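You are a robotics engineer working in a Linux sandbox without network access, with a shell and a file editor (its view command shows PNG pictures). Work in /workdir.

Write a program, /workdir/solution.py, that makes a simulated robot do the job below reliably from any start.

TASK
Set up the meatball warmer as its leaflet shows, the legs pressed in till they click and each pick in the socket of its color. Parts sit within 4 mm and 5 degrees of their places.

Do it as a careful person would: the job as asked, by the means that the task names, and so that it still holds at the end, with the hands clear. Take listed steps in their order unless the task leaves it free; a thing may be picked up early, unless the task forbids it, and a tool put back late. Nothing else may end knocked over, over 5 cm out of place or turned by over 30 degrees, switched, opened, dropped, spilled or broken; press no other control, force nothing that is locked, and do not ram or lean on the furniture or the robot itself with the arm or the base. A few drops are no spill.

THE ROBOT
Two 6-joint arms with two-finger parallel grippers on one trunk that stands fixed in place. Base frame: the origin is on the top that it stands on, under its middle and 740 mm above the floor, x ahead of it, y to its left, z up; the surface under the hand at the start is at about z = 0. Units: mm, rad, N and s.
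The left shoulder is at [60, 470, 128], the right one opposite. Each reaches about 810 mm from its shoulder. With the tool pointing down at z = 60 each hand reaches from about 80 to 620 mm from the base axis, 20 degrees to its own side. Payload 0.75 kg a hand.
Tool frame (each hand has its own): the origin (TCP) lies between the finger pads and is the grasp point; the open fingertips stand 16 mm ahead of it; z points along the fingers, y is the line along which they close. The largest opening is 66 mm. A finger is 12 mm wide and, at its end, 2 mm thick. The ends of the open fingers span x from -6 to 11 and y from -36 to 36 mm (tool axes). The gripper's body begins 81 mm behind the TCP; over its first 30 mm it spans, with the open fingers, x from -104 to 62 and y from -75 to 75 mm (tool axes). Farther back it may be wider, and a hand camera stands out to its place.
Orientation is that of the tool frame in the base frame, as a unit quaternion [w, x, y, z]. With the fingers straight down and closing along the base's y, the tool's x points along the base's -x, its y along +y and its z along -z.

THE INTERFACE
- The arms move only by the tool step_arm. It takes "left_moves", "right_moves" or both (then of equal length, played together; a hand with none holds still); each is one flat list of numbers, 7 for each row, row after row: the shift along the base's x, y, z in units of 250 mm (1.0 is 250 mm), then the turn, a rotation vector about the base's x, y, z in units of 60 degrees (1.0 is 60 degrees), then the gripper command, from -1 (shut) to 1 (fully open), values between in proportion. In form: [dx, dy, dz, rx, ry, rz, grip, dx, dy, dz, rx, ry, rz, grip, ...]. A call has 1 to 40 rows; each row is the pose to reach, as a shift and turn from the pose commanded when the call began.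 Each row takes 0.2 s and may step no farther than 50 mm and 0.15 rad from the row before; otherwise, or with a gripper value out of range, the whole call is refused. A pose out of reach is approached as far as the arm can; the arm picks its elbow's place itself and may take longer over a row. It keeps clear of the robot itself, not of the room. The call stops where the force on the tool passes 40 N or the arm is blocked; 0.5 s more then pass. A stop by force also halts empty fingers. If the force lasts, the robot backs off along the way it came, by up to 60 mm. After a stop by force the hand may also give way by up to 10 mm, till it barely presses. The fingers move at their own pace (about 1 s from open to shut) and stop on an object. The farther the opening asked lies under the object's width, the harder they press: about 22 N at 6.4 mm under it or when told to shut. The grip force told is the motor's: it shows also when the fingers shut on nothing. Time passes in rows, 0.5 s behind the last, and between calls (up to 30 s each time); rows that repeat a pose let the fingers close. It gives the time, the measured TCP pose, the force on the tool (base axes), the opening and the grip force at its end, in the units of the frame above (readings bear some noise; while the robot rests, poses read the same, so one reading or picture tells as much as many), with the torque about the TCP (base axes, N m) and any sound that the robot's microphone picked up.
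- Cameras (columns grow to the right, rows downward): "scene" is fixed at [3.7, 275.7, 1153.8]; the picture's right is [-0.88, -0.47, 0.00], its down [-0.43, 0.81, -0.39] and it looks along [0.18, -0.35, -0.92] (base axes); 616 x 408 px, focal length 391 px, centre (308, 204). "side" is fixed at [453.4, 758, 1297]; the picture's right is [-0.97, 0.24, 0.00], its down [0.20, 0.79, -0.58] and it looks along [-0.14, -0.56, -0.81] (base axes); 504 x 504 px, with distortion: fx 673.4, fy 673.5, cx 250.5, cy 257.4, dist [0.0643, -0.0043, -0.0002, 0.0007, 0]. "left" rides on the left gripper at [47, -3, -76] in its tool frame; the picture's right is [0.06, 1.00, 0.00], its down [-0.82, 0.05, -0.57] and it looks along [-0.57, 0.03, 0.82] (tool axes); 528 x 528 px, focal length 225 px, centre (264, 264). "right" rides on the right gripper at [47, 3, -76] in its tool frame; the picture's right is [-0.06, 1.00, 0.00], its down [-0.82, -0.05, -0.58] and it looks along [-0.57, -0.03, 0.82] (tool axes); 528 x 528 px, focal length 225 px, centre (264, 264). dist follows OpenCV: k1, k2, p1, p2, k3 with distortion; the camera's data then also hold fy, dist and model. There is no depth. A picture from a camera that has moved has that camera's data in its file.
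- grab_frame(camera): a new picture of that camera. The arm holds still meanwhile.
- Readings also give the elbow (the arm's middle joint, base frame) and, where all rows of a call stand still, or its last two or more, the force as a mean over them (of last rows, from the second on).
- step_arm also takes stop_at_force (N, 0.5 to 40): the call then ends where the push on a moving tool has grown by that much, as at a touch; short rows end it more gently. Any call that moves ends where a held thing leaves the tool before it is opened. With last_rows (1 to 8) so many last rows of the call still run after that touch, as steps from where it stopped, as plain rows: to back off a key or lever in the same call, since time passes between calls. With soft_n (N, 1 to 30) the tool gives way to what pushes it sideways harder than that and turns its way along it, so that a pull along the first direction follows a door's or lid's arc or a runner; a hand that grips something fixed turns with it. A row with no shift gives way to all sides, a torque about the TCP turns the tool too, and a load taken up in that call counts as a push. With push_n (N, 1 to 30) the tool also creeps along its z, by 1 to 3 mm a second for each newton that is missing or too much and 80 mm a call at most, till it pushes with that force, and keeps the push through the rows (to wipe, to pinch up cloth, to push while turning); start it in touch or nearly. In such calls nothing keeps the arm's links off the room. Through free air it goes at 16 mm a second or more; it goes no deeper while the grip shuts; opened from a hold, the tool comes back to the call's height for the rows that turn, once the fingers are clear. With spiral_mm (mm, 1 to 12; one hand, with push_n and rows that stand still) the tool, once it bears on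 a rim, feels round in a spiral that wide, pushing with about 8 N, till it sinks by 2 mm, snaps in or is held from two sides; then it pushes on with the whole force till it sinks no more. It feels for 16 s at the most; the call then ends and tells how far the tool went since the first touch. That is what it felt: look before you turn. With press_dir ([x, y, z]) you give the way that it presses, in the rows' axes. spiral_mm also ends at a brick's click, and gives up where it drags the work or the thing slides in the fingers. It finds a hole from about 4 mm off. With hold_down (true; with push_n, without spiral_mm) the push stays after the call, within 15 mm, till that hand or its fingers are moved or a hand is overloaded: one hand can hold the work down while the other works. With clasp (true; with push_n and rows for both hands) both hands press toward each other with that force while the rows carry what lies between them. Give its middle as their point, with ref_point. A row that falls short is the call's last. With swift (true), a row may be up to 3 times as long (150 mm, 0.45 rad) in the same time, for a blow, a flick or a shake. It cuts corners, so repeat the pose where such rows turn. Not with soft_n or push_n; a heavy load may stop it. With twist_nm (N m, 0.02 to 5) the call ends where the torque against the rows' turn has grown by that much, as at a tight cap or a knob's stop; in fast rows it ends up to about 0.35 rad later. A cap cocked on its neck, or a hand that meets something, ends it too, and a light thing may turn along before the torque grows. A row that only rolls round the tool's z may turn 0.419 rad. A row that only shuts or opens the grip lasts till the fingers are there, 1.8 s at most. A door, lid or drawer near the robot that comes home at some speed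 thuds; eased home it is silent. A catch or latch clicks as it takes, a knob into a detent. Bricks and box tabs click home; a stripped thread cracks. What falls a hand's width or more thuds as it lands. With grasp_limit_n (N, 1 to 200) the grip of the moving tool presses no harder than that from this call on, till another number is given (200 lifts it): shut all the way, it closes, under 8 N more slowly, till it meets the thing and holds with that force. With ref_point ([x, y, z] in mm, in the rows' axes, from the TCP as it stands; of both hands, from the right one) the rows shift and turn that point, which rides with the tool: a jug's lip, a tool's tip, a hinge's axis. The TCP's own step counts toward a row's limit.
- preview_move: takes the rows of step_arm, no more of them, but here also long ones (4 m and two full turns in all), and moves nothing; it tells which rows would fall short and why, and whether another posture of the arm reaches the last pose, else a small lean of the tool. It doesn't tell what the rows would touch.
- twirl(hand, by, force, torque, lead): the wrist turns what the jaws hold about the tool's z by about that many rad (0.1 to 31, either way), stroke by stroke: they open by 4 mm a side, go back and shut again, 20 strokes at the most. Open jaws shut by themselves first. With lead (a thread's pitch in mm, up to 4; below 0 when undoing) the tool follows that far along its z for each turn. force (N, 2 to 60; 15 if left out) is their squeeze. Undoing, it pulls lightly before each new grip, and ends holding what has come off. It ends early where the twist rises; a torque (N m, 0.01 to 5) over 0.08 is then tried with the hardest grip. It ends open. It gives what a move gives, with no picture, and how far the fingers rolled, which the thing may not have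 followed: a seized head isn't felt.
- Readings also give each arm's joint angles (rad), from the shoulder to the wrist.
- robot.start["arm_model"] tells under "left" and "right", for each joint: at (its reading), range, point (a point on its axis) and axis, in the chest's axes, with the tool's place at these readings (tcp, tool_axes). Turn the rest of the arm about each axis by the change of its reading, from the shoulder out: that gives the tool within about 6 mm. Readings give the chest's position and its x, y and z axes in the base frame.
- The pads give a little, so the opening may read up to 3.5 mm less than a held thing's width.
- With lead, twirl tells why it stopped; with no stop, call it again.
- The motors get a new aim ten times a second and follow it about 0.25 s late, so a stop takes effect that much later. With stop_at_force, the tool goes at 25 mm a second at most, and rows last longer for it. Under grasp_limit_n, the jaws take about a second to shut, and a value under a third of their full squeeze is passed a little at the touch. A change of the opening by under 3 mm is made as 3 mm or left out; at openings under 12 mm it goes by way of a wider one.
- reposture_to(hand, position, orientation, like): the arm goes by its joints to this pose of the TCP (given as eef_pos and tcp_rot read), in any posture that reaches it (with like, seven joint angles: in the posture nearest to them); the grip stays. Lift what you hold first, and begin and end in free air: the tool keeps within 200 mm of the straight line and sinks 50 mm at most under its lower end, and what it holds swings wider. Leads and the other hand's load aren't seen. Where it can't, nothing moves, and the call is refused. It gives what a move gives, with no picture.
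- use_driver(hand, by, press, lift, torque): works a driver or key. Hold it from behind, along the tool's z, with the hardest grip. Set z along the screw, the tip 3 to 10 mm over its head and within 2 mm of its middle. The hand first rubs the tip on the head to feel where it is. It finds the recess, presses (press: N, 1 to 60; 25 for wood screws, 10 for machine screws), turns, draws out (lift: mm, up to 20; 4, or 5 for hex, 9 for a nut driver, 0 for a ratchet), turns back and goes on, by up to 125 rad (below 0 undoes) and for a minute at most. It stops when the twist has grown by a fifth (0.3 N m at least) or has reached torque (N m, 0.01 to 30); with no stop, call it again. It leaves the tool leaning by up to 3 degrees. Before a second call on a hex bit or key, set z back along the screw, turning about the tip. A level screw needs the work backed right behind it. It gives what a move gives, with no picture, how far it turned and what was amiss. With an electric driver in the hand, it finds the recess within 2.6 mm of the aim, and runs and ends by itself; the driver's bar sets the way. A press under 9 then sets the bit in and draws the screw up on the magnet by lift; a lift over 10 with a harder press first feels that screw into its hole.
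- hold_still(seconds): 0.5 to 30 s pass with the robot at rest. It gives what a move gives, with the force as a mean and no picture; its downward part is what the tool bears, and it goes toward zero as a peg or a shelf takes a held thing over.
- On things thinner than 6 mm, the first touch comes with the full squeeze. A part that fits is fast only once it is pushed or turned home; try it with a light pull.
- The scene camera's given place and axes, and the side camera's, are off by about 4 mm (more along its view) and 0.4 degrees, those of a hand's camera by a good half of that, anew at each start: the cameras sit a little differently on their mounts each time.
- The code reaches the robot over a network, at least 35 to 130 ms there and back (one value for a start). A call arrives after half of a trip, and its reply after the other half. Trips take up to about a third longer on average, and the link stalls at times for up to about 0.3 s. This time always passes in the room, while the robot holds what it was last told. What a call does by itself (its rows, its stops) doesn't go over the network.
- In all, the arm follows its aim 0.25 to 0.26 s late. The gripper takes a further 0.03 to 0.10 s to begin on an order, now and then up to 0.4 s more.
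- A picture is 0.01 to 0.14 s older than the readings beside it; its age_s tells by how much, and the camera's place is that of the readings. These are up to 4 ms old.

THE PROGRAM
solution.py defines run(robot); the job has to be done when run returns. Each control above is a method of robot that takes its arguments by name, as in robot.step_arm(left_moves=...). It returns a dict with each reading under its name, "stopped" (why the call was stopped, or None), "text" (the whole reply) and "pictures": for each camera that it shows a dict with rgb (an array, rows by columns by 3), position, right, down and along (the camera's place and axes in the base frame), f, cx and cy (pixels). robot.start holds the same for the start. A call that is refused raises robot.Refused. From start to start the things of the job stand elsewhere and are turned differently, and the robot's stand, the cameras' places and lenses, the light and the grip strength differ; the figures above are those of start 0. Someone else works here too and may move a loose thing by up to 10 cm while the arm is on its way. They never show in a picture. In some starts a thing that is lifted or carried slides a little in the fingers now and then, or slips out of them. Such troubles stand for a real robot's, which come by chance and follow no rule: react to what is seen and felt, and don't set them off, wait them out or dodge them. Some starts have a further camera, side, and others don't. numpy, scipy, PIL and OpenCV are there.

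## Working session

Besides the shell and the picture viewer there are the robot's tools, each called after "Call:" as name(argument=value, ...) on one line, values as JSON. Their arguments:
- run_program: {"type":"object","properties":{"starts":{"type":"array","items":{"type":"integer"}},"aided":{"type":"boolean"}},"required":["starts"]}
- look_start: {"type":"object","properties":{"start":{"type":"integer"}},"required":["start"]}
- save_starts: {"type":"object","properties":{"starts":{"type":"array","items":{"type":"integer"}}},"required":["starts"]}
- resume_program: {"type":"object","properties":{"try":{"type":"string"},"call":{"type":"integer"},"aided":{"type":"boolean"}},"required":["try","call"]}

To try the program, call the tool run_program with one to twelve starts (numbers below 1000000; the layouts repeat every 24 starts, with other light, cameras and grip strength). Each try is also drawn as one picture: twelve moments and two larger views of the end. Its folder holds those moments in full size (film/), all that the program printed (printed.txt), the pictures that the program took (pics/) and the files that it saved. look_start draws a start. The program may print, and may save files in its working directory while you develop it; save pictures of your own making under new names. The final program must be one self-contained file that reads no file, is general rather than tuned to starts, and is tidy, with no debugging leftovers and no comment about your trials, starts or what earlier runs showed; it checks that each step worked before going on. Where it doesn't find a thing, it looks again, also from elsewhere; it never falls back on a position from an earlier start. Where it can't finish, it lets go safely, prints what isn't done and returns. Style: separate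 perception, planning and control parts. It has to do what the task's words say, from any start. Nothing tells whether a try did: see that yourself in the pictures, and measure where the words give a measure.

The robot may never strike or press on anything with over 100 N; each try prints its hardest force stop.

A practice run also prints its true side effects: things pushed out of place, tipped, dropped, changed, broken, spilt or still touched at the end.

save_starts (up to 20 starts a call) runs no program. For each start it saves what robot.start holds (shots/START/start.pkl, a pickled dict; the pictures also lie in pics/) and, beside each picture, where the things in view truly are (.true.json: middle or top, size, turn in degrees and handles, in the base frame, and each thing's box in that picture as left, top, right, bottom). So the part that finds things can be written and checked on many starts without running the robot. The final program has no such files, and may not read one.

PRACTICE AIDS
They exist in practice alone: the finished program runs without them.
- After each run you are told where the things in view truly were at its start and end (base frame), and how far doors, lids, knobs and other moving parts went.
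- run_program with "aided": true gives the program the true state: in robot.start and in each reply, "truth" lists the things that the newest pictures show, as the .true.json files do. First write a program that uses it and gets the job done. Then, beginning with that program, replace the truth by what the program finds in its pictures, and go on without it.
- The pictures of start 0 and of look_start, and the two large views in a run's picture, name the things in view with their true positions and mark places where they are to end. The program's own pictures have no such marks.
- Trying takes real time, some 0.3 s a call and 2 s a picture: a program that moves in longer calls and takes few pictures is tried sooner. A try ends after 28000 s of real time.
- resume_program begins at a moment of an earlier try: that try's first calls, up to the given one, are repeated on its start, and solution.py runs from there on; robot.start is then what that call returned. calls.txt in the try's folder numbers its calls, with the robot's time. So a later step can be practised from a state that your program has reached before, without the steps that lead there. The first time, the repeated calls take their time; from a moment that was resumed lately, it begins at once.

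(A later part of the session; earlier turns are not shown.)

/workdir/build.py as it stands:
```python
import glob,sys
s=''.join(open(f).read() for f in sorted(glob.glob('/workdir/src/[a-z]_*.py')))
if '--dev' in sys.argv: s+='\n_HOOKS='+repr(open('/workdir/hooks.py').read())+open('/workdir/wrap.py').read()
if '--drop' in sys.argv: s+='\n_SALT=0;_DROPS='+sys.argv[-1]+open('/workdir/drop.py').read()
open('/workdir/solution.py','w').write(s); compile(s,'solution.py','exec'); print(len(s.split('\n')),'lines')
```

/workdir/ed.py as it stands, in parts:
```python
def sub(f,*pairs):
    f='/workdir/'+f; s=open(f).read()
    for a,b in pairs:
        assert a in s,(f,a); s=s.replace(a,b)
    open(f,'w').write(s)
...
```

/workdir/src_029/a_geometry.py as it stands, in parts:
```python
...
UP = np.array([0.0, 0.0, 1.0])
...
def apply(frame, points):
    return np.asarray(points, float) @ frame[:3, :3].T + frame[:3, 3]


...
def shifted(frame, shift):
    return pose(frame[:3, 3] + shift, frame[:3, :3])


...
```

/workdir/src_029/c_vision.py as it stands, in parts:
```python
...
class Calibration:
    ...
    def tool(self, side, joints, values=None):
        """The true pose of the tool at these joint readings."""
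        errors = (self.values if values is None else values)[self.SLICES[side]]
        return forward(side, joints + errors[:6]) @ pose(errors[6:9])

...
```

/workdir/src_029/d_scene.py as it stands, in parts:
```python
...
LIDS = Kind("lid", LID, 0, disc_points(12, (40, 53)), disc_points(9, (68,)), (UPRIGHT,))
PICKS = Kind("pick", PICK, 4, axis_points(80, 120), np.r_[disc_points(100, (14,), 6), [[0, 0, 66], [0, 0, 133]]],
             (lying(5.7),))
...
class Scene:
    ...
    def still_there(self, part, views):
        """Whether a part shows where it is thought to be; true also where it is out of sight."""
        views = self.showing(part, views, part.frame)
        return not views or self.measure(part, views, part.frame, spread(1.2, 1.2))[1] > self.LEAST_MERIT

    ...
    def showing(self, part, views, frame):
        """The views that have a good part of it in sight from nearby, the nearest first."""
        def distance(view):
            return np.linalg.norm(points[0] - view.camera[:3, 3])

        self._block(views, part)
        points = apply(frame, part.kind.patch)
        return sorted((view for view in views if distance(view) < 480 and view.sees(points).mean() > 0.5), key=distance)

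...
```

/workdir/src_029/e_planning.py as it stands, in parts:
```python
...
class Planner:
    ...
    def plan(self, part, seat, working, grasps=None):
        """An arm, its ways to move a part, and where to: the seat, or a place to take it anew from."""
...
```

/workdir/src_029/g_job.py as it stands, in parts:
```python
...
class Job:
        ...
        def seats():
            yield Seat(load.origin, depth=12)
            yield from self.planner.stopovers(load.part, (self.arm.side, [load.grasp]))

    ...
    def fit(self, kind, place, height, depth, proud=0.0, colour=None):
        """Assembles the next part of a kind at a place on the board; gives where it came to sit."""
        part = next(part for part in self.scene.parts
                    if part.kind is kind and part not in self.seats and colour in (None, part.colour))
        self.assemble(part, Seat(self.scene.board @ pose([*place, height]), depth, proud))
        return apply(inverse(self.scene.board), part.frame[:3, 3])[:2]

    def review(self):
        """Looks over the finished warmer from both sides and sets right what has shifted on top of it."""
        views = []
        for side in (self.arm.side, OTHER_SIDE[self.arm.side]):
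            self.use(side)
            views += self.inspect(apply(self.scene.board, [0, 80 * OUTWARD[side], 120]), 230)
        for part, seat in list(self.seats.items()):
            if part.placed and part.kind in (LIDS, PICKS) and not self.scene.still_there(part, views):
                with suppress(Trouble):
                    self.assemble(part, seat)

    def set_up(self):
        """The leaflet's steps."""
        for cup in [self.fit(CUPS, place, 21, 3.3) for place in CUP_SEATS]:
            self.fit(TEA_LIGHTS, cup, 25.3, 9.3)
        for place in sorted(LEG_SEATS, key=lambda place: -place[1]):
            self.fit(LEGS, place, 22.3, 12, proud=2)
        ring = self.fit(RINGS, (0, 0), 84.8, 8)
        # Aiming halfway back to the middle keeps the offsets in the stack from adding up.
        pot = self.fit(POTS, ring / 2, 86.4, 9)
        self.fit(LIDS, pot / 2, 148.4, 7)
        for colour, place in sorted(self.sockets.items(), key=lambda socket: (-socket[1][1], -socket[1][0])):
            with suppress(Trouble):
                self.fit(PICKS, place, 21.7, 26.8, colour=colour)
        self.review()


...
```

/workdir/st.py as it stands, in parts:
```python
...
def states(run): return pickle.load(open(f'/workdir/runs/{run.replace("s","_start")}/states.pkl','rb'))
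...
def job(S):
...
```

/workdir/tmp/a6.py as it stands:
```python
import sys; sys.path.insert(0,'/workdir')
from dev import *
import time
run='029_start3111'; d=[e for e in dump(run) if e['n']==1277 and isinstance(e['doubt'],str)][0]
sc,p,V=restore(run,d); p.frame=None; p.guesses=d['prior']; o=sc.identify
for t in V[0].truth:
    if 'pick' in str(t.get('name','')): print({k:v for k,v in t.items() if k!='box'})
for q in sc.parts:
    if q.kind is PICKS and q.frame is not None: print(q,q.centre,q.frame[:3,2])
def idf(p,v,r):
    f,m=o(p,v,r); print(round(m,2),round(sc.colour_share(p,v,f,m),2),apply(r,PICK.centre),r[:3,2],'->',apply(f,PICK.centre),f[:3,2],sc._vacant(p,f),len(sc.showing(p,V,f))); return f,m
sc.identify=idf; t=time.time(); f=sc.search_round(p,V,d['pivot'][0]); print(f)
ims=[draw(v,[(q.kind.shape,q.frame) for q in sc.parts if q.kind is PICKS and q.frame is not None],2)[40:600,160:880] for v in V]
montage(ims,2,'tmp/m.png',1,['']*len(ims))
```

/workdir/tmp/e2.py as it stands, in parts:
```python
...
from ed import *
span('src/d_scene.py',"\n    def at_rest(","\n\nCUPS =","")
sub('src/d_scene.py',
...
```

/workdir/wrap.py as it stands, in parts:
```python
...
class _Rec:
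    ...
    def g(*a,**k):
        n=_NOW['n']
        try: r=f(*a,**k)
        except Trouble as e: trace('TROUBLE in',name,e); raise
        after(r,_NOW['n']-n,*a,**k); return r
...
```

View /workdir/tmp/m.png

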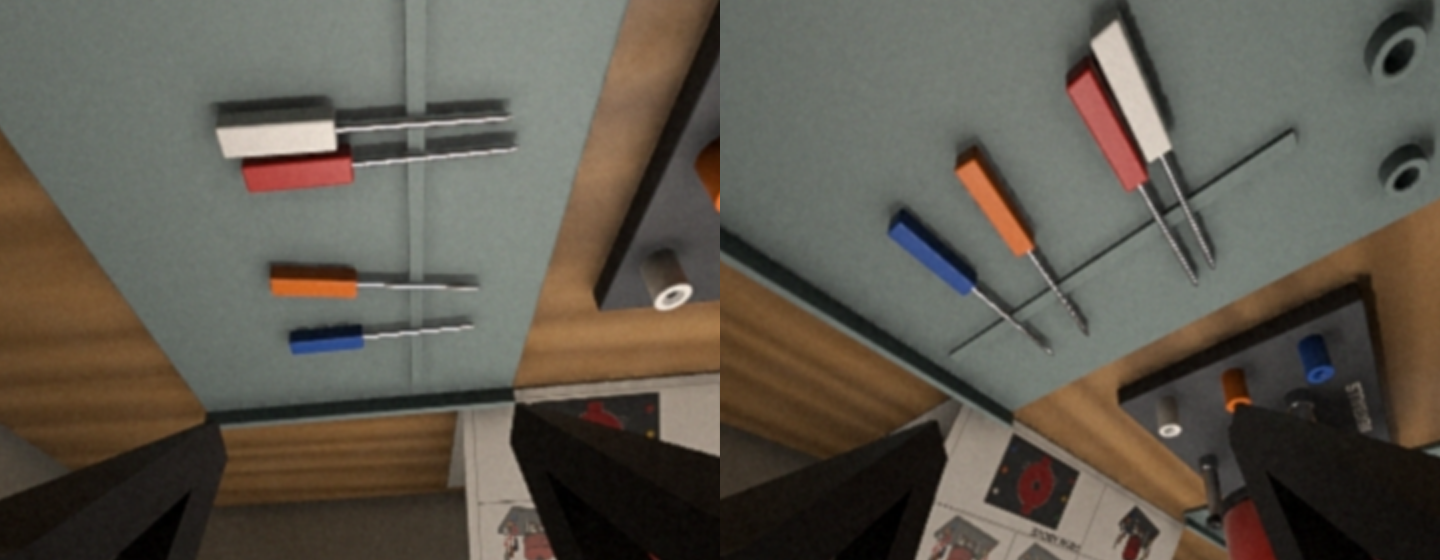

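```bash
cd /workdir; cat src/e_planning.py
```

```text
# --------------------------------------------------------------------------------------------
# Planning
# --------------------------------------------------------------------------------------------

SIDES = ("left", "right")
OTHER_SIDE = {"left": "right", "right": "left"}
OUTWARD = {"left": 1, "right": -1}
FOREARM_SHAPE = Shape(tubes=[(0, 0, 0, 40, -30, FOREARM)])
FOREARM_SPHERES = np.array([[0, 0, z, 36] for z in range(0, 301, 50)])
LINE_OF_SIGHT = unit(np.array([-0.09, 0, 1]))    # through the middle of a hand camera's free field
FAR = 40.0
# The robot tends to refuse poses in which a hand reaches into these.
SHOULDER_ZONES = Shape(tubes=[(x, y, 0, 112, 0, 78) for x, y, _ in SHOULDERS.values()])


class Trouble(Exception):
    """A step did not go as planned."""


class NoWay(Trouble):
    """An arm can't get to where it is wanted."""


@dataclass(eq=False)
class Grasp:
    tool: np.ndarray     # in the part's frame
    width: float
    hover: float         # how far the hand comes down onto it
    cost: float = 0.0
    margin: float = 6.0  # between the part and each finger on the way down
    blind: bool = False  # the hand camera can't see the end that goes into the seat

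    @property
    def opening(self):
        return self.width + 2 * self.margin


def pinch(middle, lowest, lean, radius=0.0, yaw=0.0):
    """A tool pose whose pads centre on a height and whose tips reach down to another.

    The fingers close along a line through the part's axis, on a spot at this radius from it.
    """
    depth = (middle - lowest - 5 * abs(np.sin(lean * DEG))) / np.cos(lean * DEG)
    return (pose(axes=rot_z(yaw * DEG)) @ pose([0, radius, middle], tool_axes(0, lean * DEG))
            @ pose([0.085 * depth - 3.6, 0, depth - 16.2]))


def rim_grasps(middle, lowest, radius, yaws, width, hover, leans):
    return [Grasp(pinch(middle, lowest, lean, radius * side, yaw + 90 * side), width, hover, abs(lean - 6) / 40)
            for side, yaw, lean in product((-1, 1), yaws, leans)]


def lying_grasp(width, along, lean, yaw, roll=0, **options):
    """A grasp across a lying rod; with yaw 0 the rod's foot is on the hand camera's side."""
    depth = max(width / 2 - 1.8, 3.5) - abs(roll) / 20
    tool = pose([0, 0, along], rot_z(roll * DEG) @ rot_y(-90 * DEG)) @ pinch(0.8, -depth, lean, yaw=yaw)
    return Grasp(tool, width, 30, **options)


GRASPS = {
    CUPS: [Grasp(pinch(10.5, 6, lean), 45.6, 26, abs(lean - 5) / 40 + (6 - margin) / 6, margin)
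           for lean in (-25, -12, 0, 12, 25) for margin in (6, 3.5)],
    TEA_LIGHTS: [Grasp(pinch(16.5, 11.5, lean), 37.8, 26, abs(lean - 5) / 40 + (6 - margin) / 6, margin)
                 for lean in (-25, -12, 0, 12, 25) for margin in (6, 3.5)],
    LEGS: [Grasp(pinch(40, 28, lean), 14.6, 54, abs(lean - 12) / 30) for lean in (0, 12, 24)]
    + [lying_grasp(14.6, 46, lean, 0, cost=2) for lean in (-44, -35)]
    + [lying_grasp(14.6, 40, lean, 0, blind=True) for lean in (-15, 10, 35)],
    RINGS: rim_grasps(5, 1, 51.3, (30, 45, 60, 75, 90), 17.8, 28, (-10, 0, 10, 20, 30)),
    POTS: rim_grasps(58, 45, 56.4, (45, 60, 75, 90, 105, 120, 135), 2.8, 42, (-10, 0, 10, 20, 30)),
    LIDS: [Grasp(pinch(36, 27, lean), 27.6, 34, abs(lean - 25) / 60) for lean in (10, 25, 40)],
    PICKS: [lying_grasp(11.4, 88, lean, 0, cost=(lean + 44) / 10) for lean in (-44, -38)]
    + [lying_grasp(11.4, 92, lean, yaw, cost=abs(lean - 10) / 60, blind=True)
       for lean, yaw in product((-20, 0, 20, 40), (0, 180))],
}
# For rods that have fallen into a tight spot.
RESCUE_GRASPS = {
    kind: [lying_grasp(width, along, lean, yaw, roll, margin=3.5, blind=True,
                       cost=0.5 + abs(along - balance) / 30 + abs(lean) / 60 + abs(roll) / 20)
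           for (width, along), lean, yaw, roll in product(spots, (-45, -25, 0, 25, 45), (0, 180), (0, -20, 20))]
    for kind, balance, spots in ((LEGS, 38, [(14.6, along) for along in (20, 38, 55)]),
                                 (PICKS, 82, [(3, 20), (3, 42), (3, 64), (11.4, 82), (11.4, 100), (11.4, 117)]))
}
# The fingertips stand on a leg's shoulder, with its pin between them.
PRESS_GRASPS = [Grasp(pinch(66, 63, lean), 6.6, 22, abs(lean) / 4, margin=2.2) for lean in (0, 8)]


@dataclass
class Seat:
    """Where a part is to be set down."""
    frame: np.ndarray
    depth: float = 0.0      # how far it sinks in from where it first meets the seat
    proud: float = 0.0      # how far it stays above the seat until it is pressed in
    final: bool = True

    def error(self, kind, frame):
        """How far a pose is off, as the largest share of what is allowed."""
        nearest = min(kind.alike(self.frame), key=lambda option: np.linalg.norm(option - frame))
        turn = np.arccos(min(1, frame[:3, 2] @ nearest[:3, 2]))
        if kind.symmetry and kind is not PICKS:
            turn = np.linalg.norm(to_twist(inverse(nearest) @ frame)[3:])
        # A pick leans as far as its socket lets it, so it is judged at the socket's mouth.
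        mark, lean = (UP * 26, 8) if kind is PICKS else (kind.shape.centre, 4)
        shift = apply(frame, mark) - apply(nearest, mark)
        return max(np.hypot(*shift[:2]) / 3.2, abs(shift[2]) / 2, turn / (lean * DEG))


@dataclass
class Move:
    grasp: Grasp
    start: np.ndarray    # the part's poses
    end: np.ndarray
    cost: float

    @property
    def hover(self):
        tool = self.start @ self.grasp.tool
        return shifted(tool, way_up(tool) * self.grasp.hover)


def dots(points):
    """Spheres of no size."""
    return np.c_[points, np.zeros(len(points))]


def loaded_spheres(width, shape, frame):
    """The hand's spheres, and points for a part that it holds."""
    return np.r_[hand_spheres(width), dots(apply(frame, shape.skin))]


def way_up(tool):
    """The direction nearest to up in which the fingers slide past what lies between them."""
    return unit(UP - tool[2, 1] * tool[:3, 1])


def gaps_to(tools, spheres, obstacles):
    """The gap between spheres that ride on the tool and each obstacle, at each tool pose."""
    tools = np.array(tools)
    points = (spheres[:, :3] @ tools[:, :3, :3].transpose(0, 2, 1) + tools[:, None, :3, 3]).reshape(-1, 3)
    radii = np.tile(spheres[:, 3], len(tools))
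    gaps = np.full((len(obstacles), len(points)), FAR)
    for row, (shape, frame) in zip(gaps, obstacles):
        near = np.linalg.norm(points - apply(frame, shape.centre), axis=1) < shape.radius + radii + FAR
        if near.any():
            row[near] = np.minimum(shape.distance(apply(inverse(frame), points[near])) - radii[near], FAR)
    return gaps.reshape(len(obstacles), len(tools), -1).min(2)


def clearance(tools, spheres, obstacles):
    return gaps_to(tools, spheres, obstacles).min(0)


def forearm_gaps(side, joints, obstacles):
    things = [obstacle for obstacle in obstacles if obstacle[0] is not ROBOT_BODY]
    return clearance([forearm_frame(side, angles) for angles in joints], FOREARM_SPHERES, things)


class Planner:
    """Chooses grasps, viewpoints and routes that the arms reach and that touch nothing."""
    TRAVEL_GAP = 14.0
    AWKWARD = 12.0

    def __init__(self, scene, calibration, arms):
        self.scene, self.calibration, self.arms = scene, calibration, arms
        self.random = np.random.default_rng(0)
        self.handy_spots = []

    def obstacles(self, side, without=None):
        other = self.arms[OTHER_SIDE[side]]
        return self.scene.obstacles(without) + [(hand_shape(MAX_OPENING), other.tool),
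                                                (FOREARM_SHAPE, forearm_frame(other.side, other.joints))]

    def room(self, side, tool):
        """How far a pose keeps the joints from their limits, the arm from the trunk and the elbow from the wall."""
        joints, board = self.calibration.joints(side, tool), self.scene.board
        elbow = SHOULDERS[side] + rot_z(joints[0])[:, 0] * UPPER_ARM[2] * np.sin(joints[1])
        return min(joint_room(joints), 2 * (WAIST_INWARD + joints[0] * OUTWARD[side]),
                   ((elbow - board[:3, 3]) @ board[:3, 1] - RIGHT_WALL - 45) / 100)

    def handholds(self, side, part, frame, grasp):
        """The ways to have a grasp on a part at a pose, as (cost, the part's pose), the cheapest first."""
        heights = (0, 6, 16, grasp.hover, grasp.hover + 35)
        options, tools = [], []
        for option in part.kind.alike(frame):
            tool = option @ grasp.tool
            way = [shifted(tool, way_up(tool) * height) for height in heights]
            room = min(self.room(side, way[0]), self.room(side, way[-2])) if tool[2, 2] < -0.2 else 0
            if room > 0.03:
                turn = wrap(heading(-tool[:3, 0]) - heading(tool[:3, 3] - SHOULDERS[side]))
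                options.append((0.14 / room + 0.12 * abs(turn) + 4 * max(0, 0.15 - self.room(side, way[-1])), option))
                tools += way
        if not options:
            return []
        obstacles = self.scene.obstacles(part)
        gaps = gaps_to(tools, hand_spheres(grasp.opening), [(SHOULDER_ZONES, pose())] + obstacles)
        zone_gaps, *gaps = gaps.reshape(len(gaps), -1, len(heights))
        if np.min(gaps, axis=(0, 2)).max() < 0.3:
            return []
        # Passing close by something on the way down is riskier than ending close over the ground.
        risks = 2.5 * np.maximum(0, 2.5 - np.min(gaps, axis=0)[:, 1:].min(1)) + np.maximum(0, 8 - zone_gaps.min(1)) / 4
        joints = [self.calibration.joints(side, tool) for tool in tools[::len(heights)]]
        gaps = np.vstack([np.min(gaps, axis=2), forearm_gaps(side, joints, obstacles) - 5]).T
        return sorted(((cost + risk + (1.5 / (gap + 0.5)).sum(), option)
                       for (cost, option), gap, risk in zip(options, gaps, risks) if gap.min() > 0.3),
                      key=lambda option: option[0])

    def moves(self, side, part, start, seat, grasps=None):
        """The ways for one arm to take a part from a pose to a seat, the cheapest first."""
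        moves = []
        for grasp in grasps or GRASPS[part.kind]:
            takes = self.handholds(side, part, start, grasp)
            puts = self.handholds(side, part, seat.frame, grasp) if takes else []
            extra = grasp.cost + 2 * part.mishaps[grasp] + self.AWKWARD * (grasp.blind and seat.final)
            moves += [Move(grasp, frame, puts[0][1], extra + cost + puts[0][0]) for cost, frame in takes[:8:2] if puts]
        return sorted(moves, key=lambda move: move.cost)

    def plan(self, part, seat, working, grasps=None):
        """An arm, its ways to move a part, and where to: the seat, or a place to take it anew from."""
        options = [(moves[0].cost + 0.5 * (side != working), side, moves, seat) for side in SIDES
                   if (moves := self.moves(side, part, part.frame, seat, grasps))]
        if not grasps and not any(cost < self.AWKWARD for cost, *_ in options):
            options += self._detours(part, seat, GRASPS[part.kind])
            if part.mishaps or not options:
                options += self._detours(part, seat, RESCUE_GRASPS.get(part.kind, []))
        for _, side, moves, target in sorted(options, key=lambda option: option[0]):
            moves = list(islice((move for move in moves[:16]
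                                 if grasps or self._has_route(side, part, move, target)), 6))
            if moves:
                return side, moves, target
        raise Trouble(f"no grasp takes the {part} to its place")

    def _detours(self, part, seat, grasps):
        """Options that lay the part down somewhere, for the same or the other arm to take it anew."""
        puts = {side: [grasp for grasp in GRASPS[part.kind]
                       if not grasp.blind and self.handholds(side, part, seat.frame, grasp)] for side in SIDES}
        for first in SIDES:
            holds = [(grasp.cost + 2 * part.mishaps[grasp] + options[0][0], grasp) for grasp in grasps
                     if (options := self.handholds(first, part, part.frame, grasp))]
            takes = [grasp for _, grasp in sorted(holds, key=lambda hold: hold[0])[:10]]
            for second in (side for side in SIDES if takes and puts[side]):
                for rest in self.stopovers(part, (second, puts[second]), (first, takes)):
                    there = self.moves(first, part, part.frame, rest, takes)
                    onward = self.moves(second, part, rest.frame, seat)
                    if any(self._has_route(second, part, move, seat) for move in onward[:2]):
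                        yield there[0].cost + onward[0].cost + 3, first, there, rest

    def _has_route(self, side, part, move, seat):
        """Whether a way for the loaded hand turns up after a short search."""
        start, end = raised(move.start @ move.grasp.tool, 20), raised(move.end @ move.grasp.tool, seat.depth + 16)
        spheres = loaded_spheres(move.grasp.width, part.kind.shape, inverse(move.grasp.tool))
        return any(self.routes(side, start, end, spheres, self.scene.obstacles(part), bows=60))

    def stopovers(self, part, *hands):
        """Free places to lay a part at which each hand (side, grasps) has one of its grasps, the handiest first."""
        def rated(spots):
            return [(cost, spot) for spot in spots if (cost := self._unhandiness(part, spot, hands)) < np.inf]

        def handiest(options):
            return sorted(options, key=lambda option: option[0])[:5]

        options = rated(self.handy_spots)
        for _ in range(60):
            if len(options) < 15:
                options += rated(self.random.uniform((130, -450, -np.pi), (500, 450, np.pi), (1000, 3)))
        options = handiest(options)
        for scale in (1, 0.7, 0.4):
            options = [handiest([option] + rated(option[1] + scale * self.random.normal(0, (12, 15, 0.2), (30, 3))))[0]
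                       for option in options]
        self.handy_spots += [spot for _, spot in options]
        return [Seat(self._laid(part.kind, spot), depth=4, final=False) for _, spot in handiest(options)]

    def _laid(self, kind, spot):
        """A part's pose when it lies with its middle on a spot (x, y, heading)."""
        rest = kind.rests[-1]
        return (pose([*spot[:2], self.scene.ground(spot[None, :2])[0]], rot_z(spot[2]))
                @ shifted(rest, -apply(rest, kind.shape.centre) * [1, 1, 0]))

    def _unhandiness(self, part, spot, hands):
        """What it costs the hands to have a part on a spot; infinite unless the spot is level, free and in reach."""
        if any(np.linalg.norm(spot[:2] - SHOULDERS[side][:2]) > 680 for side, _ in hands):
            return np.inf
        frame = self._laid(part.kind, spot)
        if not self.scene.on_the_flat(part.kind, frame, 10):
            return np.inf
        total = 0
        for side, grasps in hands:
            total += min((grasp.cost + cost for grasp in grasps
                          for cost, _ in self.handholds(side, part, frame, grasp)), default=np.inf)
            if total == np.inf:
                return total
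        things = self.scene.others(part) + [(ROBOT_BODY, pose()), (LEAFLET, self.scene.board)]
        return total if clearance([frame], dots(part.kind.shape.skin), things) > 20 else np.inf

    def routes(self, side, start, end, spheres, obstacles, floor=0, bows=250):
        """Lists of strokes (up, across and down) from one pose to another that stay clear, the plainest first."""
        ends = np.array([start, end])
        end_gaps = clearance(ends, spheres, obstacles)
        least_room = min(0, self.room(side, start), self.room(side, end)) - 0.03
        # Near its ends a route may keep as close to things as it would high above them, or at last as they do.
        allowances = clearance([raised(tool, 200) for tool in ends], spheres, obstacles), end_gaps
        for beside, (heights, sweep) in product(allowances, self._sweeps(side, ends[:, 2, 3].min(), floor, bows)):
            over_start, over_end = (raised(tool, max(0, height - tool[2, 3])) for tool, height in zip(ends, heights))
            if min(self.room(side, over_start), self.room(side, over_end)) < least_room:
                continue
            strokes = [straight(start, over_start), sweep(over_start, over_end), straight(over_end, end)]
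            up, across, down = ([stroke(0)] + waypoints(stroke, 25, 0.2) for stroke in strokes)
            away = np.linalg.norm(np.array(across)[:, None, :2, 3] - ends[:, :2, 3], axis=2)
            needed = np.r_[np.full(len(up), min(end_gaps[0] - 1.5, 4)),
                           np.minimum((beside - 1.5 + 0.2 * away).min(1), self.TRAVEL_GAP),
                           np.full(len(down), min(end_gaps[1] - 1.5, 4))]
            tools = up + across + down
            if (all(self.room(side, tool) > least_room for tool in across[::2])
                    and (clearance(tools, spheres, obstacles) > needed).all()
                    and self._arm_follows(side, tools, obstacles)):
                yield strokes

    def viewpoints(self, side, target, distance, obstacles, cost):
        """Tool poses that show a point to the hand camera, the cheapest first."""
        radial = heading(target - SHOULDERS[side])
        offset = self.calibration.mounts[side][:3, 3] + distance * LINE_OF_SIGHT
        options = []
        for turn, lean in product(np.arange(-120, 121, 30) * DEG, np.arange(-30, 61, 15) * DEG):
            axes = tool_axes(radial + turn, lean)
            tool = pose(target - axes @ offset, axes)
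            room = self.room(side, tool)
            if room > 0.05:
                options.append((cost(tool) + 0.15 * abs(turn) + max(0, 0.25 - room), tool))
        tools = [tool for _, tool in sorted(options, key=lambda option: option[0])]
        gaps = clearance(tools, hand_spheres(MAX_OPENING), obstacles) if tools else []
        return [tool for tool, gap in zip(tools, gaps) if gap > 20
                and forearm_gaps(side, [self.calibration.joints(side, tool)], obstacles) > 12]

    def _arm_follows(self, side, tools, obstacles):
        """Whether the joints run smoothly through these poses, and the forearm stays clear."""
        joints = [self.calibration.joints(side, tool) for tool in tools]
        gaps = forearm_gaps(side, joints, obstacles)
        return np.abs(np.diff(joints, axis=0)).max() < 0.55 and gaps.min() > min(10, gaps[0] - 2, gaps[-1] - 2)

    def _sweeps(self, side, lowest, floor, bows):
        """Ways across with the heights of their ends: straight, by the joints, and then ever wider bows."""
        def by_joints(start, end, bow=0.0):
            first, last = (self.calibration.joints(side, tool) for tool in (start, end))
            return lambda share: self.calibration.tool(side, first + share * (last - first)
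                                                       + bow * np.sin(np.pi * share))

        heights = lowest + np.array([0, 12, 25, 40, 60, 85, 115, 150, 200, 260])
        for levels in (heights[heights >= floor], heights[heights < floor]):
            for sweep, height in product((straight, by_joints), levels):
                yield (height, height), sweep
        random = np.random.default_rng(0)
        for width in np.minimum(0.3 + np.arange(bows) / 120, 1):
            bow = width * random.normal([0, -0.15, 0, 0, 0, 0], [0.15, 0.2, 0.25, 0.2, 0.3, 0.2])
            yield lowest + 160 * width * random.random(2), partial(by_joints, bow=bow)
```

```bash
cd /workdir; grep -n "def sees" -A22 src/c_vision.py; grep -n "^PICK" -A3 src/b_shapes.py
```

```text
48:    def sees(self, points):
49-        """Which points lie in the free part of the picture, behind none of the known things."""
50-        seen = self.free[self.index(self.project(points))] > 0
51-        eye = self.camera[:3, 3]
52-        rays = unit(points - eye)
53-        for shape, frame in self.blockers if seen.any() else []:
54-            middle = apply(frame, shape.centre) - eye
55-            if middle @ middle - (rays @ middle).max()**2 < (shape.radius + 2)**2:
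56-                back = inverse(frame)
57-                seen &= ~shape.hides(apply(back, points), apply(back, eye), -0.8)
58-        return seen
59-
60-    def mask_fingers(self, opening):
61-        for side in (-1, 1):
62-            tip = [[10, -1, 17], [-3, -1, 17], [-29, 5, -53], [17, 19, -20], [-29, 30, -53], [23, 30, -40]]
63-            root = [[x, y, z] for x in (-28, 26) for y in (6, 45) for z in (-45, -70)]
64-            for corners in (tip, root):
65-                points = apply(self.tool, (np.array(corners) + [0, opening / 2, 0]) * [1, side, 1])
66-                cv2.fillConvexPoly(self.free, cv2.convexHull(self.project(points).astype(np.int32)), 0)
67-
68-    def colours(self, points):
69-        """The colours at these points, as shares of those of the board's grey top.
70-
172:PICK_SEATS, PICK_SOCKET_TOP = [np.array([x, y]) for y in (-115.0, 115.0) for x in (55, 0, -55)], 48.5
173-
174-
175-def board_shape():
--
207:PICK = Shape([edge_circle(0, 0, -0.2, 0.55)], [(0, 0, 0, 1.45, 6, 76), (0, 0, 0, 0.5, 0, 6)],
208-             [((-5.66, -5.66, 75.1), (5.66, 5.66, 124.3))], [(-0.3, 6, 0.55, 1.5)])
209-
210-
```

```bash
cd /workdir; cat > tmp/e1.py <<'E'
import sys; sys.path.insert(0,'/workdir')
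from ed import *
sub('src/d_scene.py',("""        points = apply(frame, part.kind.patch)
        return sorted(""","""        points = apply(frame, part.kind.patch) + 6 * UP      # the patch of a rod lies inside it
        return sorted("""))
sub('src/g_job.py',("""        for colour, place in sorted(self.sockets.items(), key=lambda socket: (-socket[1][1], -socket[1][0])):
            with suppress(Trouble):
                self.fit(PICKS, place, 21.7, 26.8, colour=colour)
        self.review()
""","""        for colour, place in sorted(self.sockets.items(), key=lambda socket: (-socket[1][1], -socket[1][0])):
            with suppress(Trouble):      # the review comes back to a pick that is left over
                self.fit(PICKS, place, 21.7, 26.8, colour=colour)
        self.review()
"""),
('''        """Looks over the finished warmer from both sides and sets right what has shifted on top of it."""''',
 '''        """Looks over the warmer from both sides and sets right what is missing or has shifted on top of it."""'''),
("""            if part.placed and part.kind in (LIDS, PICKS) and not self.scene.still_there(part, views):""",
 """            if part.kind in (LIDS, PICKS) and not (part.placed and self.scene.still_there(part, views)):"""))
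E
cat ed.py | head -20; python3 tmp/e1.py; python3 tmp/a6.py 2>&1 | tail -7 | cut -c1-200; cat st.py | head -40
```

```text
def sub(f,*pairs):
    f='/workdir/'+f; s=open(f).read()
    for a,b in pairs:
        assert a in s,(f,a); s=s.replace(a,b)
    open(f,'w').write(s)
def span(f,a,b,new):
    f='/workdir/'+f; s=open(f).read(); i=s.index(a); j=s.index(b,i) if b else len(s); open(f,'w').write(s[:i]+new+s[j:])
0.18 0.0 [ 349.41 -322.73   16.14] [-0.01 -1.   -0.  ] -> [ 346.67 -319.58   15.7 ] [ 0.47 -0.88 -0.  ] True 2
0.22 0.0 [ 349.04 -321.41   15.7 ] [-0.01 -1.   -0.  ] -> [ 342.67 -322.08   15.7 ] [ 0.41 -0.91  0.  ] True 2
0.66 0.89 [ 317.41 -312.88   15.7 ] [-0. -1.  0.] -> [ 317.47 -315.39   15.7 ] [-0.03 -1.    0.  ] True 2
[[  -0.      1.     -0.03  319.1 ]
 [  -0.     -0.03   -1.   -253.27]
 [  -1.     -0.      0.     15.7 ]
 [   0.      0.      0.      1.  ]]
"""states saved at troubles -> a Job of the current code"""
import glob,pickle,sys,time
exec(''.join(open(f).read() for f in sorted(glob.glob('/workdir/src/[a-z]_*.py'))))
np.set_printoptions(suppress=True,linewidth=200,precision=2)
def states(run): return pickle.load(open(f'/workdir/runs/{run.replace("s","_start")}/states.pkl','rb'))
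class Rob:
    class Refused(Exception): pass
    start=pickle.load(open('/workdir/shots/0/start.pkl','rb'))
    def preview_move(s,**k): return dict(text='every row is in reach')
def job(S):
    j=Job(Rob()); j.calibration.__dict__.update(S['cal']); j.scene.trays=S['trays']; j.scene.holders=S.get('holders',[])
    for p,f,d in zip(j.scene.parts,S['frames'],S['placed']): p.frame,p.placed=f,d
    for k,a in j.arms.items(): a.reading=S['readings'][k]; a.aim=S['aims'][k]
    j.arm=j.arms[S['side']]; L=S['load']
    if L: j.grasp=Grasp(**L['grasp']); j.load=Load(j.scene.parts[L['index']],j.grasp,L['frame'],L['origin'])
    j.seats={j.scene.parts[i]:Seat(**s) for i,s in S['seats'].items()}
    return j
```

```bash
cd /workdir; cat > tmp/a7.py <<'E'
import sys; sys.path.insert(0,'/workdir')
from st import *
S=states('029s3111'); print([(s['n'],s['why'][:30]) for s in S][:8])
s=[x for x in S if x['n']>=1265][0]; j=job(s); j.load=None
P={str(p):p for p in j.scene.parts}; red,white=P['red pick'],P['white pick']
white.frame=shifted(white.frame,np.array([-2,2,0.])); red.frame=shifted(white.frame,np.array([14,6,0.]))
for p in (red,white):
    seat=j.seats.get(p) or j.seats[red]; t=time.time()
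    try:
        side,moves,target=j.planner.plan(p,seat,'right'); g=moves[0].grasp; print(p,side,moves[0].cost,g.width,g.tool[:3,3],g.tool[:3,2],target.final,time.time()-t)
    except Trouble as e: print(e,time.time()-t)
E
python3 tmp/a7.py
```

```text
[(150, 'travel: the candle cup was let'), (296, 'travel: the leg was let go for'), (463, 'travel: the right arm finds no'), (463, 'travel: the right arm finds no'), (919, 'travel: the pot was let go for'), (1136, 'travel: the yellow pick was le'), (1266, 'travel: the red pick was let g')]
red pick right 7.210072162020391 3 [-14.73   0.    61.25] [0.91 0.   0.42] False 17.69412398338318
white pick right 8.268355207801505 3 [-13.97   0.    55.79] [0.71 0.   0.71] False 16.74538278579712
```

```bash
cd /workdir; python3 build.py; awk 'length>120' solution.py | wc -l; grep -n -i -c "practice\|truth\|trace\|_hook" solution.py; wc -l solution.py; python3 -c "import solution"; python3 -m pyflakes solution.py 2>&1 | head; rm -rf src_030; cp -r src src_030; cp solution.py solution_030.py
```

```text
2071 lines
0
0
2070 solution.py
python3.13: No module named pyflakes
```

Call:
run_program(starts=[4000,4001,4002,4003,4004,4005,4006,4007], aided=false)

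```text
start 4000: the program ran to its end; ended at 1528 s after 1007 calls; force stops 0; side effects: none; picture: runs/030_start4000/film.png
truly, at the start (base frame, mm): candle cup middle [134.0, -300.0, 7.0], turned -63.0 degrees; tea light middle [384.0, -440.0, 21.0], turned 90.0 degrees; candle cup middle [309.0, -440.0, 17.0], turned 90.0 degrees; tea light middle [448.0, -447.0, 21.0], turned 129.0 degrees; pot ring middle [271.0, 392.0, 13.0], turned -16.0 degrees; small pot middle [423.0, 278.0, 45.0], turned -92.0 degrees; pot lid middle [300.0, 181.0, 31.0], turned 88.0 degrees; green pick middle [274.0, -322.0, 16.0], turned -101.0 degrees; white pick middle [314.0, -322.0, 16.0], turned -101.0 degrees; red pick middle [354.0, -322.0, 16.0], turned -101.0 degrees; orange pick middle [394.0, -322.0, 16.0], turned -101.0 degrees; blue pick middle [434.0, -322.0, 16.0], turned -101.0 degrees; yellow pick middle [474.0, -322.0, 16.0], turned -101.0 degrees; leg middle [219.0, -255.0, 46.0], turned 90.0 degrees; leg middle [219.0, -310.0, 46.0], turned 90.0 degrees; leg middle [219.0, -365.0, 46.0], turned 90.0 degrees
truly, at the end (base frame, mm): candle cup middle [341.0, -23.0, 28.0], turned 30.0 degrees; tea light middle [341.0, -24.0, 36.0], turned -177.0 degrees; candle cup middle [342.0, -78.0, 28.0], turned 55.0 degrees; tea light middle [342.0, -77.0, 36.0], turned -162.0 degrees; pot ring middle [330.0, -42.0, 90.0], turned 30.0 degrees; small pot middle [334.0, -49.0, 122.0], turned 179.0 degrees; pot lid middle [335.0, -50.0, 170.0], turned 158.0 degrees; green pick middle [390.0, 68.0, 83.0], turned 93.0 degrees; white pick middle [387.0, -163.0, 83.0], turned -90.0 degrees; red pick middle [282.0, 65.0, 83.0], turned 89.0 degrees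; orange pick middle [334.0, -168.0, 83.0], turned -91.0 degrees; blue pick middle [278.0, -166.0, 84.0], turned -90.0 degrees; yellow pick middle [336.0, 66.0, 84.0], turned 90.0 degrees; leg middle [301.0, 7.0, 58.0], turned 134.0 degrees; leg middle [400.0, -50.0, 58.0], turned 76.0 degrees; leg middle [301.0, -107.0, 58.0], turned 121.0 degrees
Trying again, as the candle cup has been moved.
The warmer is set up.

start 4001: the program ran to its end; ended at 1549 s after 982 calls; force stops 0; side effects: none; picture: runs/030_start4001/film.png
truly, at the start (base frame, mm): candle cup middle [134.0, -247.0, 7.0], turned -88.0 degrees; tea light middle [392.0, -425.0, 21.0], turned 150.0 degrees; candle cup middle [306.0, -412.0, 17.0], turned 2.0 degrees; tea light middle [456.0, -390.0, 21.0], turned 90.0 degrees; pot ring middle [260.0, 401.0, 15.0], turned -149.0 degrees; small pot middle [434.0, 330.0, 45.0], turned -90.0 degrees; pot lid middle [314.0, 230.0, 31.0], turned 90.0 degrees; green pick middle [274.0, -272.0, 16.0], turned -101.0 degrees; white pick middle [314.0, -272.0, 16.0], turned -101.0 degrees; red pick middle [354.0, -272.0, 16.0], turned -101.0 degrees; orange pick middle [394.0, -272.0, 16.0], turned -101.0 degrees; blue pick middle [434.0, -272.0, 16.0], turned -101.0 degrees; yellow pick middle [474.0, -272.0, 16.0], turned -101.0 degrees; leg middle [219.0, -205.0, 46.0], turned 90.0 degrees; leg middle [219.0, -260.0, 46.0], turned 90.0 degrees; leg middle [219.0, -315.0, 46.0], turned 90.0 degrees
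truly, at the end (base frame, mm): candle cup middle [342.0, 28.0, 28.0], turned -130.0 degrees; tea light middle [341.0, -26.0, 36.0], turned -150.0 degrees; candle cup middle [341.0, -27.0, 28.0], turned 49.0 degrees; tea light middle [343.0, 29.0, 36.0], turned 129.0 degrees; pot ring middle [331.0, -7.0, 90.0], turned 150.0 degrees; small pot middle [336.0, 0.0, 122.0], turned 180.0 degrees; pot lid middle [335.0, -1.0, 170.0], turned 149.0 degrees; green pick middle [386.0, 116.0, 83.0], turned 89.0 degrees; white pick middle [388.0, -113.0, 84.0], turned -91.0 degrees; red pick middle [280.0, 114.0, 84.0], turned 90.0 degrees; orange pick middle [333.0, -115.0, 84.0], turned -90.0 degrees; blue pick middle [281.0, -114.0, 84.0], turned -91.0 degrees; yellow pick middle [332.0, 116.0, 83.0], turned 87.0 degrees; leg middle [301.0, 57.0, 58.0], turned 107.0 degrees; leg middle [301.0, -57.0, 58.0], turned 22.0 degrees; leg middle [400.0, 0.0, 58.0], turned 29.0 degrees
The warmer is set up.

start 4002: the program ran to its end; ended at 1589 s after 981 calls; force stops 0; side effects: none; picture: runs/030_start4002/film.png
truly, at the start (base frame, mm): candle cup middle [206.0, -452.0, 17.0], turned 102.0 degrees; tea light middle [384.0, -440.0, 21.0], turned 90.0 degrees; candle cup middle [309.0, -440.0, 17.0], turned 90.0 degrees; tea light middle [454.0, -431.0, 21.0], turned -86.0 degrees; pot ring middle [116.0, 279.0, 11.0], turned 74.0 degrees; small pot middle [410.0, 357.0, 45.0], turned -10.0 degrees; pot lid middle [295.0, 199.0, 31.0], turned -150.0 degrees; green pick middle [274.0, -322.0, 16.0], turned -104.0 degrees; white pick middle [314.0, -322.0, 16.0], turned -104.0 degrees; red pick middle [354.0, -322.0, 16.0], turned -104.0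 degrees; orange pick middle [394.0, -322.0, 16.0], turned -104.0 degrees; blue pick middle [434.0, -322.0, 16.0], turned -104.0 degrees; yellow pick middle [474.0, -322.0, 16.0], turned -104.0 degrees; leg middle [219.0, -255.0, 46.0], turned 90.0 degrees; leg middle [219.0, -310.0, 46.0], turned 90.0 degrees; leg middle [219.0, -365.0, 46.0], turned 90.0 degrees
truly, at the end (base frame, mm): candle cup middle [343.0, -76.0, 28.0], turned 148.0 degrees; tea light middle [343.0, -77.0, 36.0], turned 163.0 degrees; candle cup middle [342.0, -24.0, 28.0], turned -168.0 degrees; tea light middle [343.0, -24.0, 36.0], turned -8.0 degrees; pot ring middle [342.0, -50.0, 90.0], turned -90.0 degrees; small pot middle [335.0, -50.0, 122.0], turned 0.0 degrees; pot lid middle [335.0, -49.0, 170.0], turned -82.0 degrees; green pick middle [387.0, 63.0, 83.0], turned 89.0 degrees; white pick middle [387.0, -167.0, 83.0], turned -90.0 degrees; red pick middle [278.0, 68.0, 83.0], turned 89.0 degrees; orange pick middle [332.0, -164.0, 83.0], turned -91.0 degrees; blue pick middle [278.0, -167.0, 83.0], turned -90.0 degrees; yellow pick middle [333.0, 68.0, 83.0], turned 90.0 degrees; leg middle [400.0, -50.0, 58.0], turned 78.0 degrees; leg middle [301.0, -107.0, 58.0], turned 104.0 degrees; leg middle [301.0, 7.0, 58.0], turned 135.0 degrees
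The warmer is set up.

start 4003: the program ran to its end; ended at 1640 s after 1009 calls; force stops 0; side effects: none; picture: runs/030_start4003/film.png
truly, at the start (base frame, mm): candle cup middle [241.0, -440.0, 14.0], turned -114.0 degrees; tea light middle [384.0, -390.0, 21.0], turned 90.0 degrees; candle cup middle [309.0, -390.0, 17.0], turned 90.0 degrees; tea light middle [447.0, -427.0, 21.0], turned -88.0 degrees; pot ring middle [245.0, 425.0, 15.0], turned 146.0 degrees; small pot middle [442.0, 416.0, 45.0], turned -122.0 degrees; pot lid middle [303.0, 235.0, 31.0], turned 88.0 degrees; green pick middle [274.0, -272.0, 16.0], turned -102.0 degrees; white pick middle [314.0, -272.0, 16.0], turned -102.0 degrees; red pick middle [354.0, -272.0, 16.0], turned -102.0 degrees; orange pick middle [394.0, -272.0, 16.0], turned -102.0 degrees; blue pick middle [434.0, -272.0, 16.0], turned -102.0 degrees; yellow pick middle [474.0, -272.0, 16.0], turned -102.0 degrees; leg middle [219.0, -205.0, 46.0], turned 90.0 degrees; leg middle [219.0, -260.0, 46.0], turned 90.0 degrees; leg middle [219.0, -315.0, 46.0], turned 90.0 degrees
truly, at the end (base frame, mm): candle cup middle [342.0, -26.0, 28.0], turned 65.0 degrees; tea light middle [343.0, -25.0, 36.0], turned 135.0 degrees; candle cup middle [342.0, 28.0, 28.0], turned 120.0 degrees; tea light middle [343.0, 28.0, 36.0], turned -38.0 degrees; pot ring middle [330.0, -6.0, 90.0], turned 150.0 degrees; small pot middle [335.0, 1.0, 122.0], turned -180.0 degrees; pot lid middle [334.0, 1.0, 170.0], turned 131.0 degrees; green pick middle [391.0, 117.0, 83.0], turned 90.0 degrees; white pick middle [388.0, -114.0, 84.0], turned -90.0 degrees; red pick middle [279.0, 118.0, 83.0],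 turned 89.0 degrees; orange pick middle [335.0, -117.0, 83.0], turned -91.0 degrees; blue pick middle [277.0, -113.0, 83.0], turned -89.0 degrees; yellow pick middle [336.0, 117.0, 83.0], turned 89.0 degrees; leg middle [301.0, 57.0, 58.0], turned 124.0 degrees; leg middle [301.0, -57.0, 58.0], turned 10.0 degrees; leg middle [400.0, 0.0, 58.0], turned 30.0 degrees
The warmer is set up.

start 4004: the program ran to its end; ended at 1495 s after 977 calls; force stops 0; side effects: none; picture: runs/030_start4004/film.png
truly, at the start (base frame, mm): candle cup middle [139.0, -346.0, 7.0], turned 139.0 degrees; tea light middle [384.0, -440.0, 21.0], turned 90.0 degrees; candle cup middle [309.0, -440.0, 17.0], turned 90.0 degrees; tea light middle [441.0, -461.0, 21.0], turned 109.0 degrees; pot ring middle [216.0, 370.0, 15.0], turned -173.0 degrees; small pot middle [425.0, 369.0, 45.0], turned 73.0 degrees; pot lid middle [308.0, 182.0, 31.0], turned 92.0 degrees; green pick middle [274.0, -323.0, 16.0], turned -102.0 degrees; white pick middle [314.0, -323.0, 16.0], turned -102.0 degrees; red pick middle [354.0, -323.0, 16.0], turned -102.0 degrees; orange pick middle [394.0, -323.0, 16.0], turned -102.0 degrees; blue pick middle [434.0, -323.0, 16.0], turned -102.0 degrees; yellow pick middle [474.0, -323.0, 16.0], turned -102.0 degrees; leg middle [219.0, -255.0, 46.0], turned 90.0 degrees; leg middle [219.0, -310.0, 46.0], turned 90.0 degrees; leg middle [219.0, -365.0, 46.0], turned 90.0 degrees
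truly, at the end (base frame, mm): candle cup middle [342.0, -22.0, 28.0], turned 33.0 degrees; tea light middle [343.0, -22.0, 36.0], turned 145.0 degrees; candle cup middle [343.0, -77.0, 28.0], turned 136.0 degrees; tea light middle [344.0, -76.0, 36.0], turned 163.0 degrees; pot ring middle [330.0, -44.0, 90.0], turned 30.0 degrees; small pot middle [334.0, -50.0, 122.0], turned 1.0 degrees; pot lid middle [333.0, -50.0, 170.0], turned 150.0 degrees; green pick middle [391.0, 67.0, 83.0], turned 89.0 degrees; white pick middle [387.0, -167.0, 83.0], turned -91.0 degrees; red pick middle [278.0, 65.0, 84.0], turned 89.0 degrees; orange pick middle [336.0, -164.0, 84.0], turned -90.0 degrees; blue pick middle [280.0, -162.0, 83.0], turned -91.0 degrees; yellow pick middle [336.0, 67.0, 83.0], turned 90.0 degrees; leg middle [301.0, 7.0, 58.0], turned 101.0 degrees; leg middle [301.0, -107.0, 58.0], turned 98.0 degrees; leg middle [400.0, -50.0, 58.0], turned 103.0 degrees
The warmer is set up.

start 4005: the program ran to its end; ended at 1633 s after 1060 calls; force stops 0; side effects: none; picture: runs/030_start4005/film.png
truly, at the start (base frame, mm): candle cup middle [171.0, -232.0, 13.0], turned 2.0 degrees; tea light middle [375.0, -474.0, 21.0], turned -169.0 degrees; candle cup middle [309.0, -486.0, 15.0], turned -77.0 degrees; tea light middle [487.0, -447.0, 21.0], turned 64.0 degrees; pot ring middle [158.0, 306.0, 13.0], turned 0.0 degrees; small pot middle [387.0, 366.0, 45.0], turned -36.0 degrees; pot lid middle [300.0, 183.0, 31.0], turned 89.0 degrees; green pick middle [274.0, -323.0, 16.0], turned -104.0 degrees; white pick middle [314.0, -323.0, 16.0], turned -104.0 degrees; red pick middle [354.0, -323.0, 16.0], turned -104.0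 degrees; orange pick middle [394.0, -323.0, 16.0], turned -104.0 degrees; blue pick middle [434.0, -323.0, 16.0], turned -104.0 degrees; yellow pick middle [474.0, -323.0, 16.0], turned -104.0 degrees; leg middle [219.0, -255.0, 46.0], turned 90.0 degrees; leg middle [219.0, -310.0, 46.0], turned 90.0 degrees; leg middle [219.0, -365.0, 46.0], turned 90.0 degrees
truly, at the end (base frame, mm): candle cup middle [342.0, -78.0, 28.0], turned -92.0 degrees; tea light middle [343.0, -78.0, 36.0], turned 40.0 degrees; candle cup middle [342.0, -22.0, 28.0], turned 47.0 degrees; tea light middle [342.0, -22.0, 36.0], turned 117.0 degrees; pot ring middle [330.0, -56.0, 90.0], turned 150.0 degrees; small pot middle [334.0, -49.0, 122.0], turned -1.0 degrees; pot lid middle [335.0, -50.0, 170.0], turned 156.0 degrees; green pick middle [389.0, 68.0, 83.0], turned 89.0 degrees; white pick middle [390.0, -165.0, 84.0], turned -94.0 degrees; red pick middle [281.0, 65.0, 84.0], turned 90.0 degrees; orange pick middle [336.0, -164.0, 84.0], turned -90.0 degrees; blue pick middle [279.0, -162.0, 83.0], turned -90.0 degrees; yellow pick middle [336.0, 63.0, 83.0], turned 90.0 degrees; leg middle [301.0, -107.0, 58.0], turned 93.0 degrees; leg middle [301.0, 7.0, 58.0], turned 151.0 degrees; leg middle [400.0, -50.0, 58.0], turned 103.0 degrees
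Trying again, as the tea light has been moved.
Trying again, as the right arm was stopped (stopped in row 22 (right hand): the held thing left the tool; the commanded pose is now the measured one).
The warmer is set up.

start 4006: the program ran to its end; ended at 1449 s after 954 calls; force stops 0; side effects: none; picture: runs/030_start4006/film.png
truly, at the start (base frame, mm): candle cup middle [138.0, -311.0, 7.0], turned 106.0 degrees; tea light middle [384.0, -451.0, 21.0], turned 93.0 degrees; candle cup middle [309.0, -440.0, 17.0], turned 90.0 degrees; tea light middle [476.0, -441.0, 21.0], turned -55.0 degrees; pot ring middle [135.0, 203.0, 11.0], turned -88.0 degrees; small pot middle [319.0, 388.0, 43.0], turned -17.0 degrees; pot lid middle [304.0, 178.0, 31.0], turned 89.0 degrees; green pick middle [274.0, -322.0, 16.0], turned -101.0 degrees; white pick middle [314.0, -322.0, 16.0], turned -101.0 degrees; red pick middle [354.0, -322.0, 16.0], turned -101.0 degrees; orange pick middle [394.0, -322.0, 16.0], turned -101.0 degrees; blue pick middle [434.0, -322.0, 16.0], turned -101.0 degrees; yellow pick middle [474.0, -322.0, 16.0], turned -101.0 degrees; leg middle [219.0, -255.0, 46.0], turned 90.0 degrees; leg middle [219.0, -310.0, 46.0], turned 90.0 degrees; leg middle [219.0, -365.0, 46.0], turned 90.0 degrees
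truly, at the end (base frame, mm): candle cup middle [342.0, -22.0, 28.0], turned -165.0 degrees; tea light middle [342.0, -22.0, 36.0], turned -179.0 degrees; candle cup middle [342.0, -76.0, 28.0], turned 148.0 degrees; tea light middle [342.0, -77.0, 36.0], turned 12.0 degrees; pot ring middle [330.0, -44.0, 90.0], turned 30.0 degrees; small pot middle [333.0, -50.0, 122.0], turned 1.0 degrees; pot lid middle [332.0, -51.0, 170.0], turned 150.0 degrees; green pick middle [387.0, 63.0, 83.0], turned 88.0 degrees; white pick middle [390.0, -167.0, 83.0], turned -89.0 degrees; red pick middle [277.0, 67.0, 83.0], turned 90.0 degrees; orange pick middle [335.0, -167.0, 84.0], turned -90.0 degrees; blue pick middle [278.0, -166.0, 84.0], turned -90.0 degrees; yellow pick middle [336.0, 64.0, 83.0], turned 90.0 degrees; leg middle [301.0, 7.0, 58.0], turned 135.0 degrees; leg middle [400.0, -50.0, 58.0], turned 75.0 degrees; leg middle [301.0, -107.0, 58.0], turned 116.0 degrees
The warmer is set up.

start 4007: the program ran to its end; ended at 1430 s after 970 calls; force stops 0; side effects: none; picture: runs/030_start4007/film.png
truly, at the start (base frame, mm): candle cup middle [249.0, -459.0, 17.0], turned 4.0 degrees; tea light middle [369.0, -460.0, 21.0], turned -112.0 degrees; candle cup middle [309.0, -440.0, 17.0], turned 90.0 degrees; tea light middle [479.0, -487.0, 18.0], turned 29.0 degrees; pot ring middle [262.0, 329.0, 15.0], turned -91.0 degrees; small pot middle [445.0, 383.0, 45.0], turned -20.0 degrees; pot lid middle [308.0, 200.0, 31.0], turned 89.0 degrees; green pick middle [274.0, -323.0, 16.0], turned -104.0 degrees; white pick middle [314.0, -323.0, 16.0], turned -104.0 degrees; red pick middle [354.0, -323.0, 16.0], turned -104.0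 degrees; orange pick middle [394.0, -323.0, 16.0], turned -104.0 degrees; blue pick middle [434.0, -323.0, 16.0], turned -104.0 degrees; yellow pick middle [474.0, -323.0, 16.0], turned -104.0 degrees; leg middle [219.0, -255.0, 46.0], turned 90.0 degrees; leg middle [219.0, -310.0, 46.0], turned 90.0 degrees; leg middle [219.0, -365.0, 46.0], turned 90.0 degrees
truly, at the end (base frame, mm): candle cup middle [343.0, -76.0, 28.0], turned 54.0 degrees; tea light middle [343.0, -22.0, 36.0], turned -60.0 degrees; candle cup middle [342.0, -22.0, 28.0], turned -169.0 degrees; tea light middle [343.0, -76.0, 36.0], turned 26.0 degrees; pot ring middle [329.0, -56.0, 90.0], turned 150.0 degrees; small pot middle [332.0, -49.0, 122.0], turned 0.0 degrees; pot lid middle [333.0, -50.0, 170.0], turned 164.0 degrees; green pick middle [390.0, 66.0, 84.0], turned 90.0 degrees; white pick middle [388.0, -166.0, 84.0], turned -90.0 degrees; red pick middle [281.0, 63.0, 83.0], turned 90.0 degrees; orange pick middle [334.0, -168.0, 83.0], turned -90.0 degrees; blue pick middle [278.0, -167.0, 84.0], turned -91.0 degrees; yellow pick middle [335.0, 64.0, 84.0], turned 90.0 degrees; leg middle [301.0, 7.0, 58.0], turned 134.0 degrees; leg middle [400.0, -50.0, 58.0], turned 81.0 degrees; leg middle [301.0, -107.0, 58.0], turned 117.0 degrees
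The warmer is set up.
```

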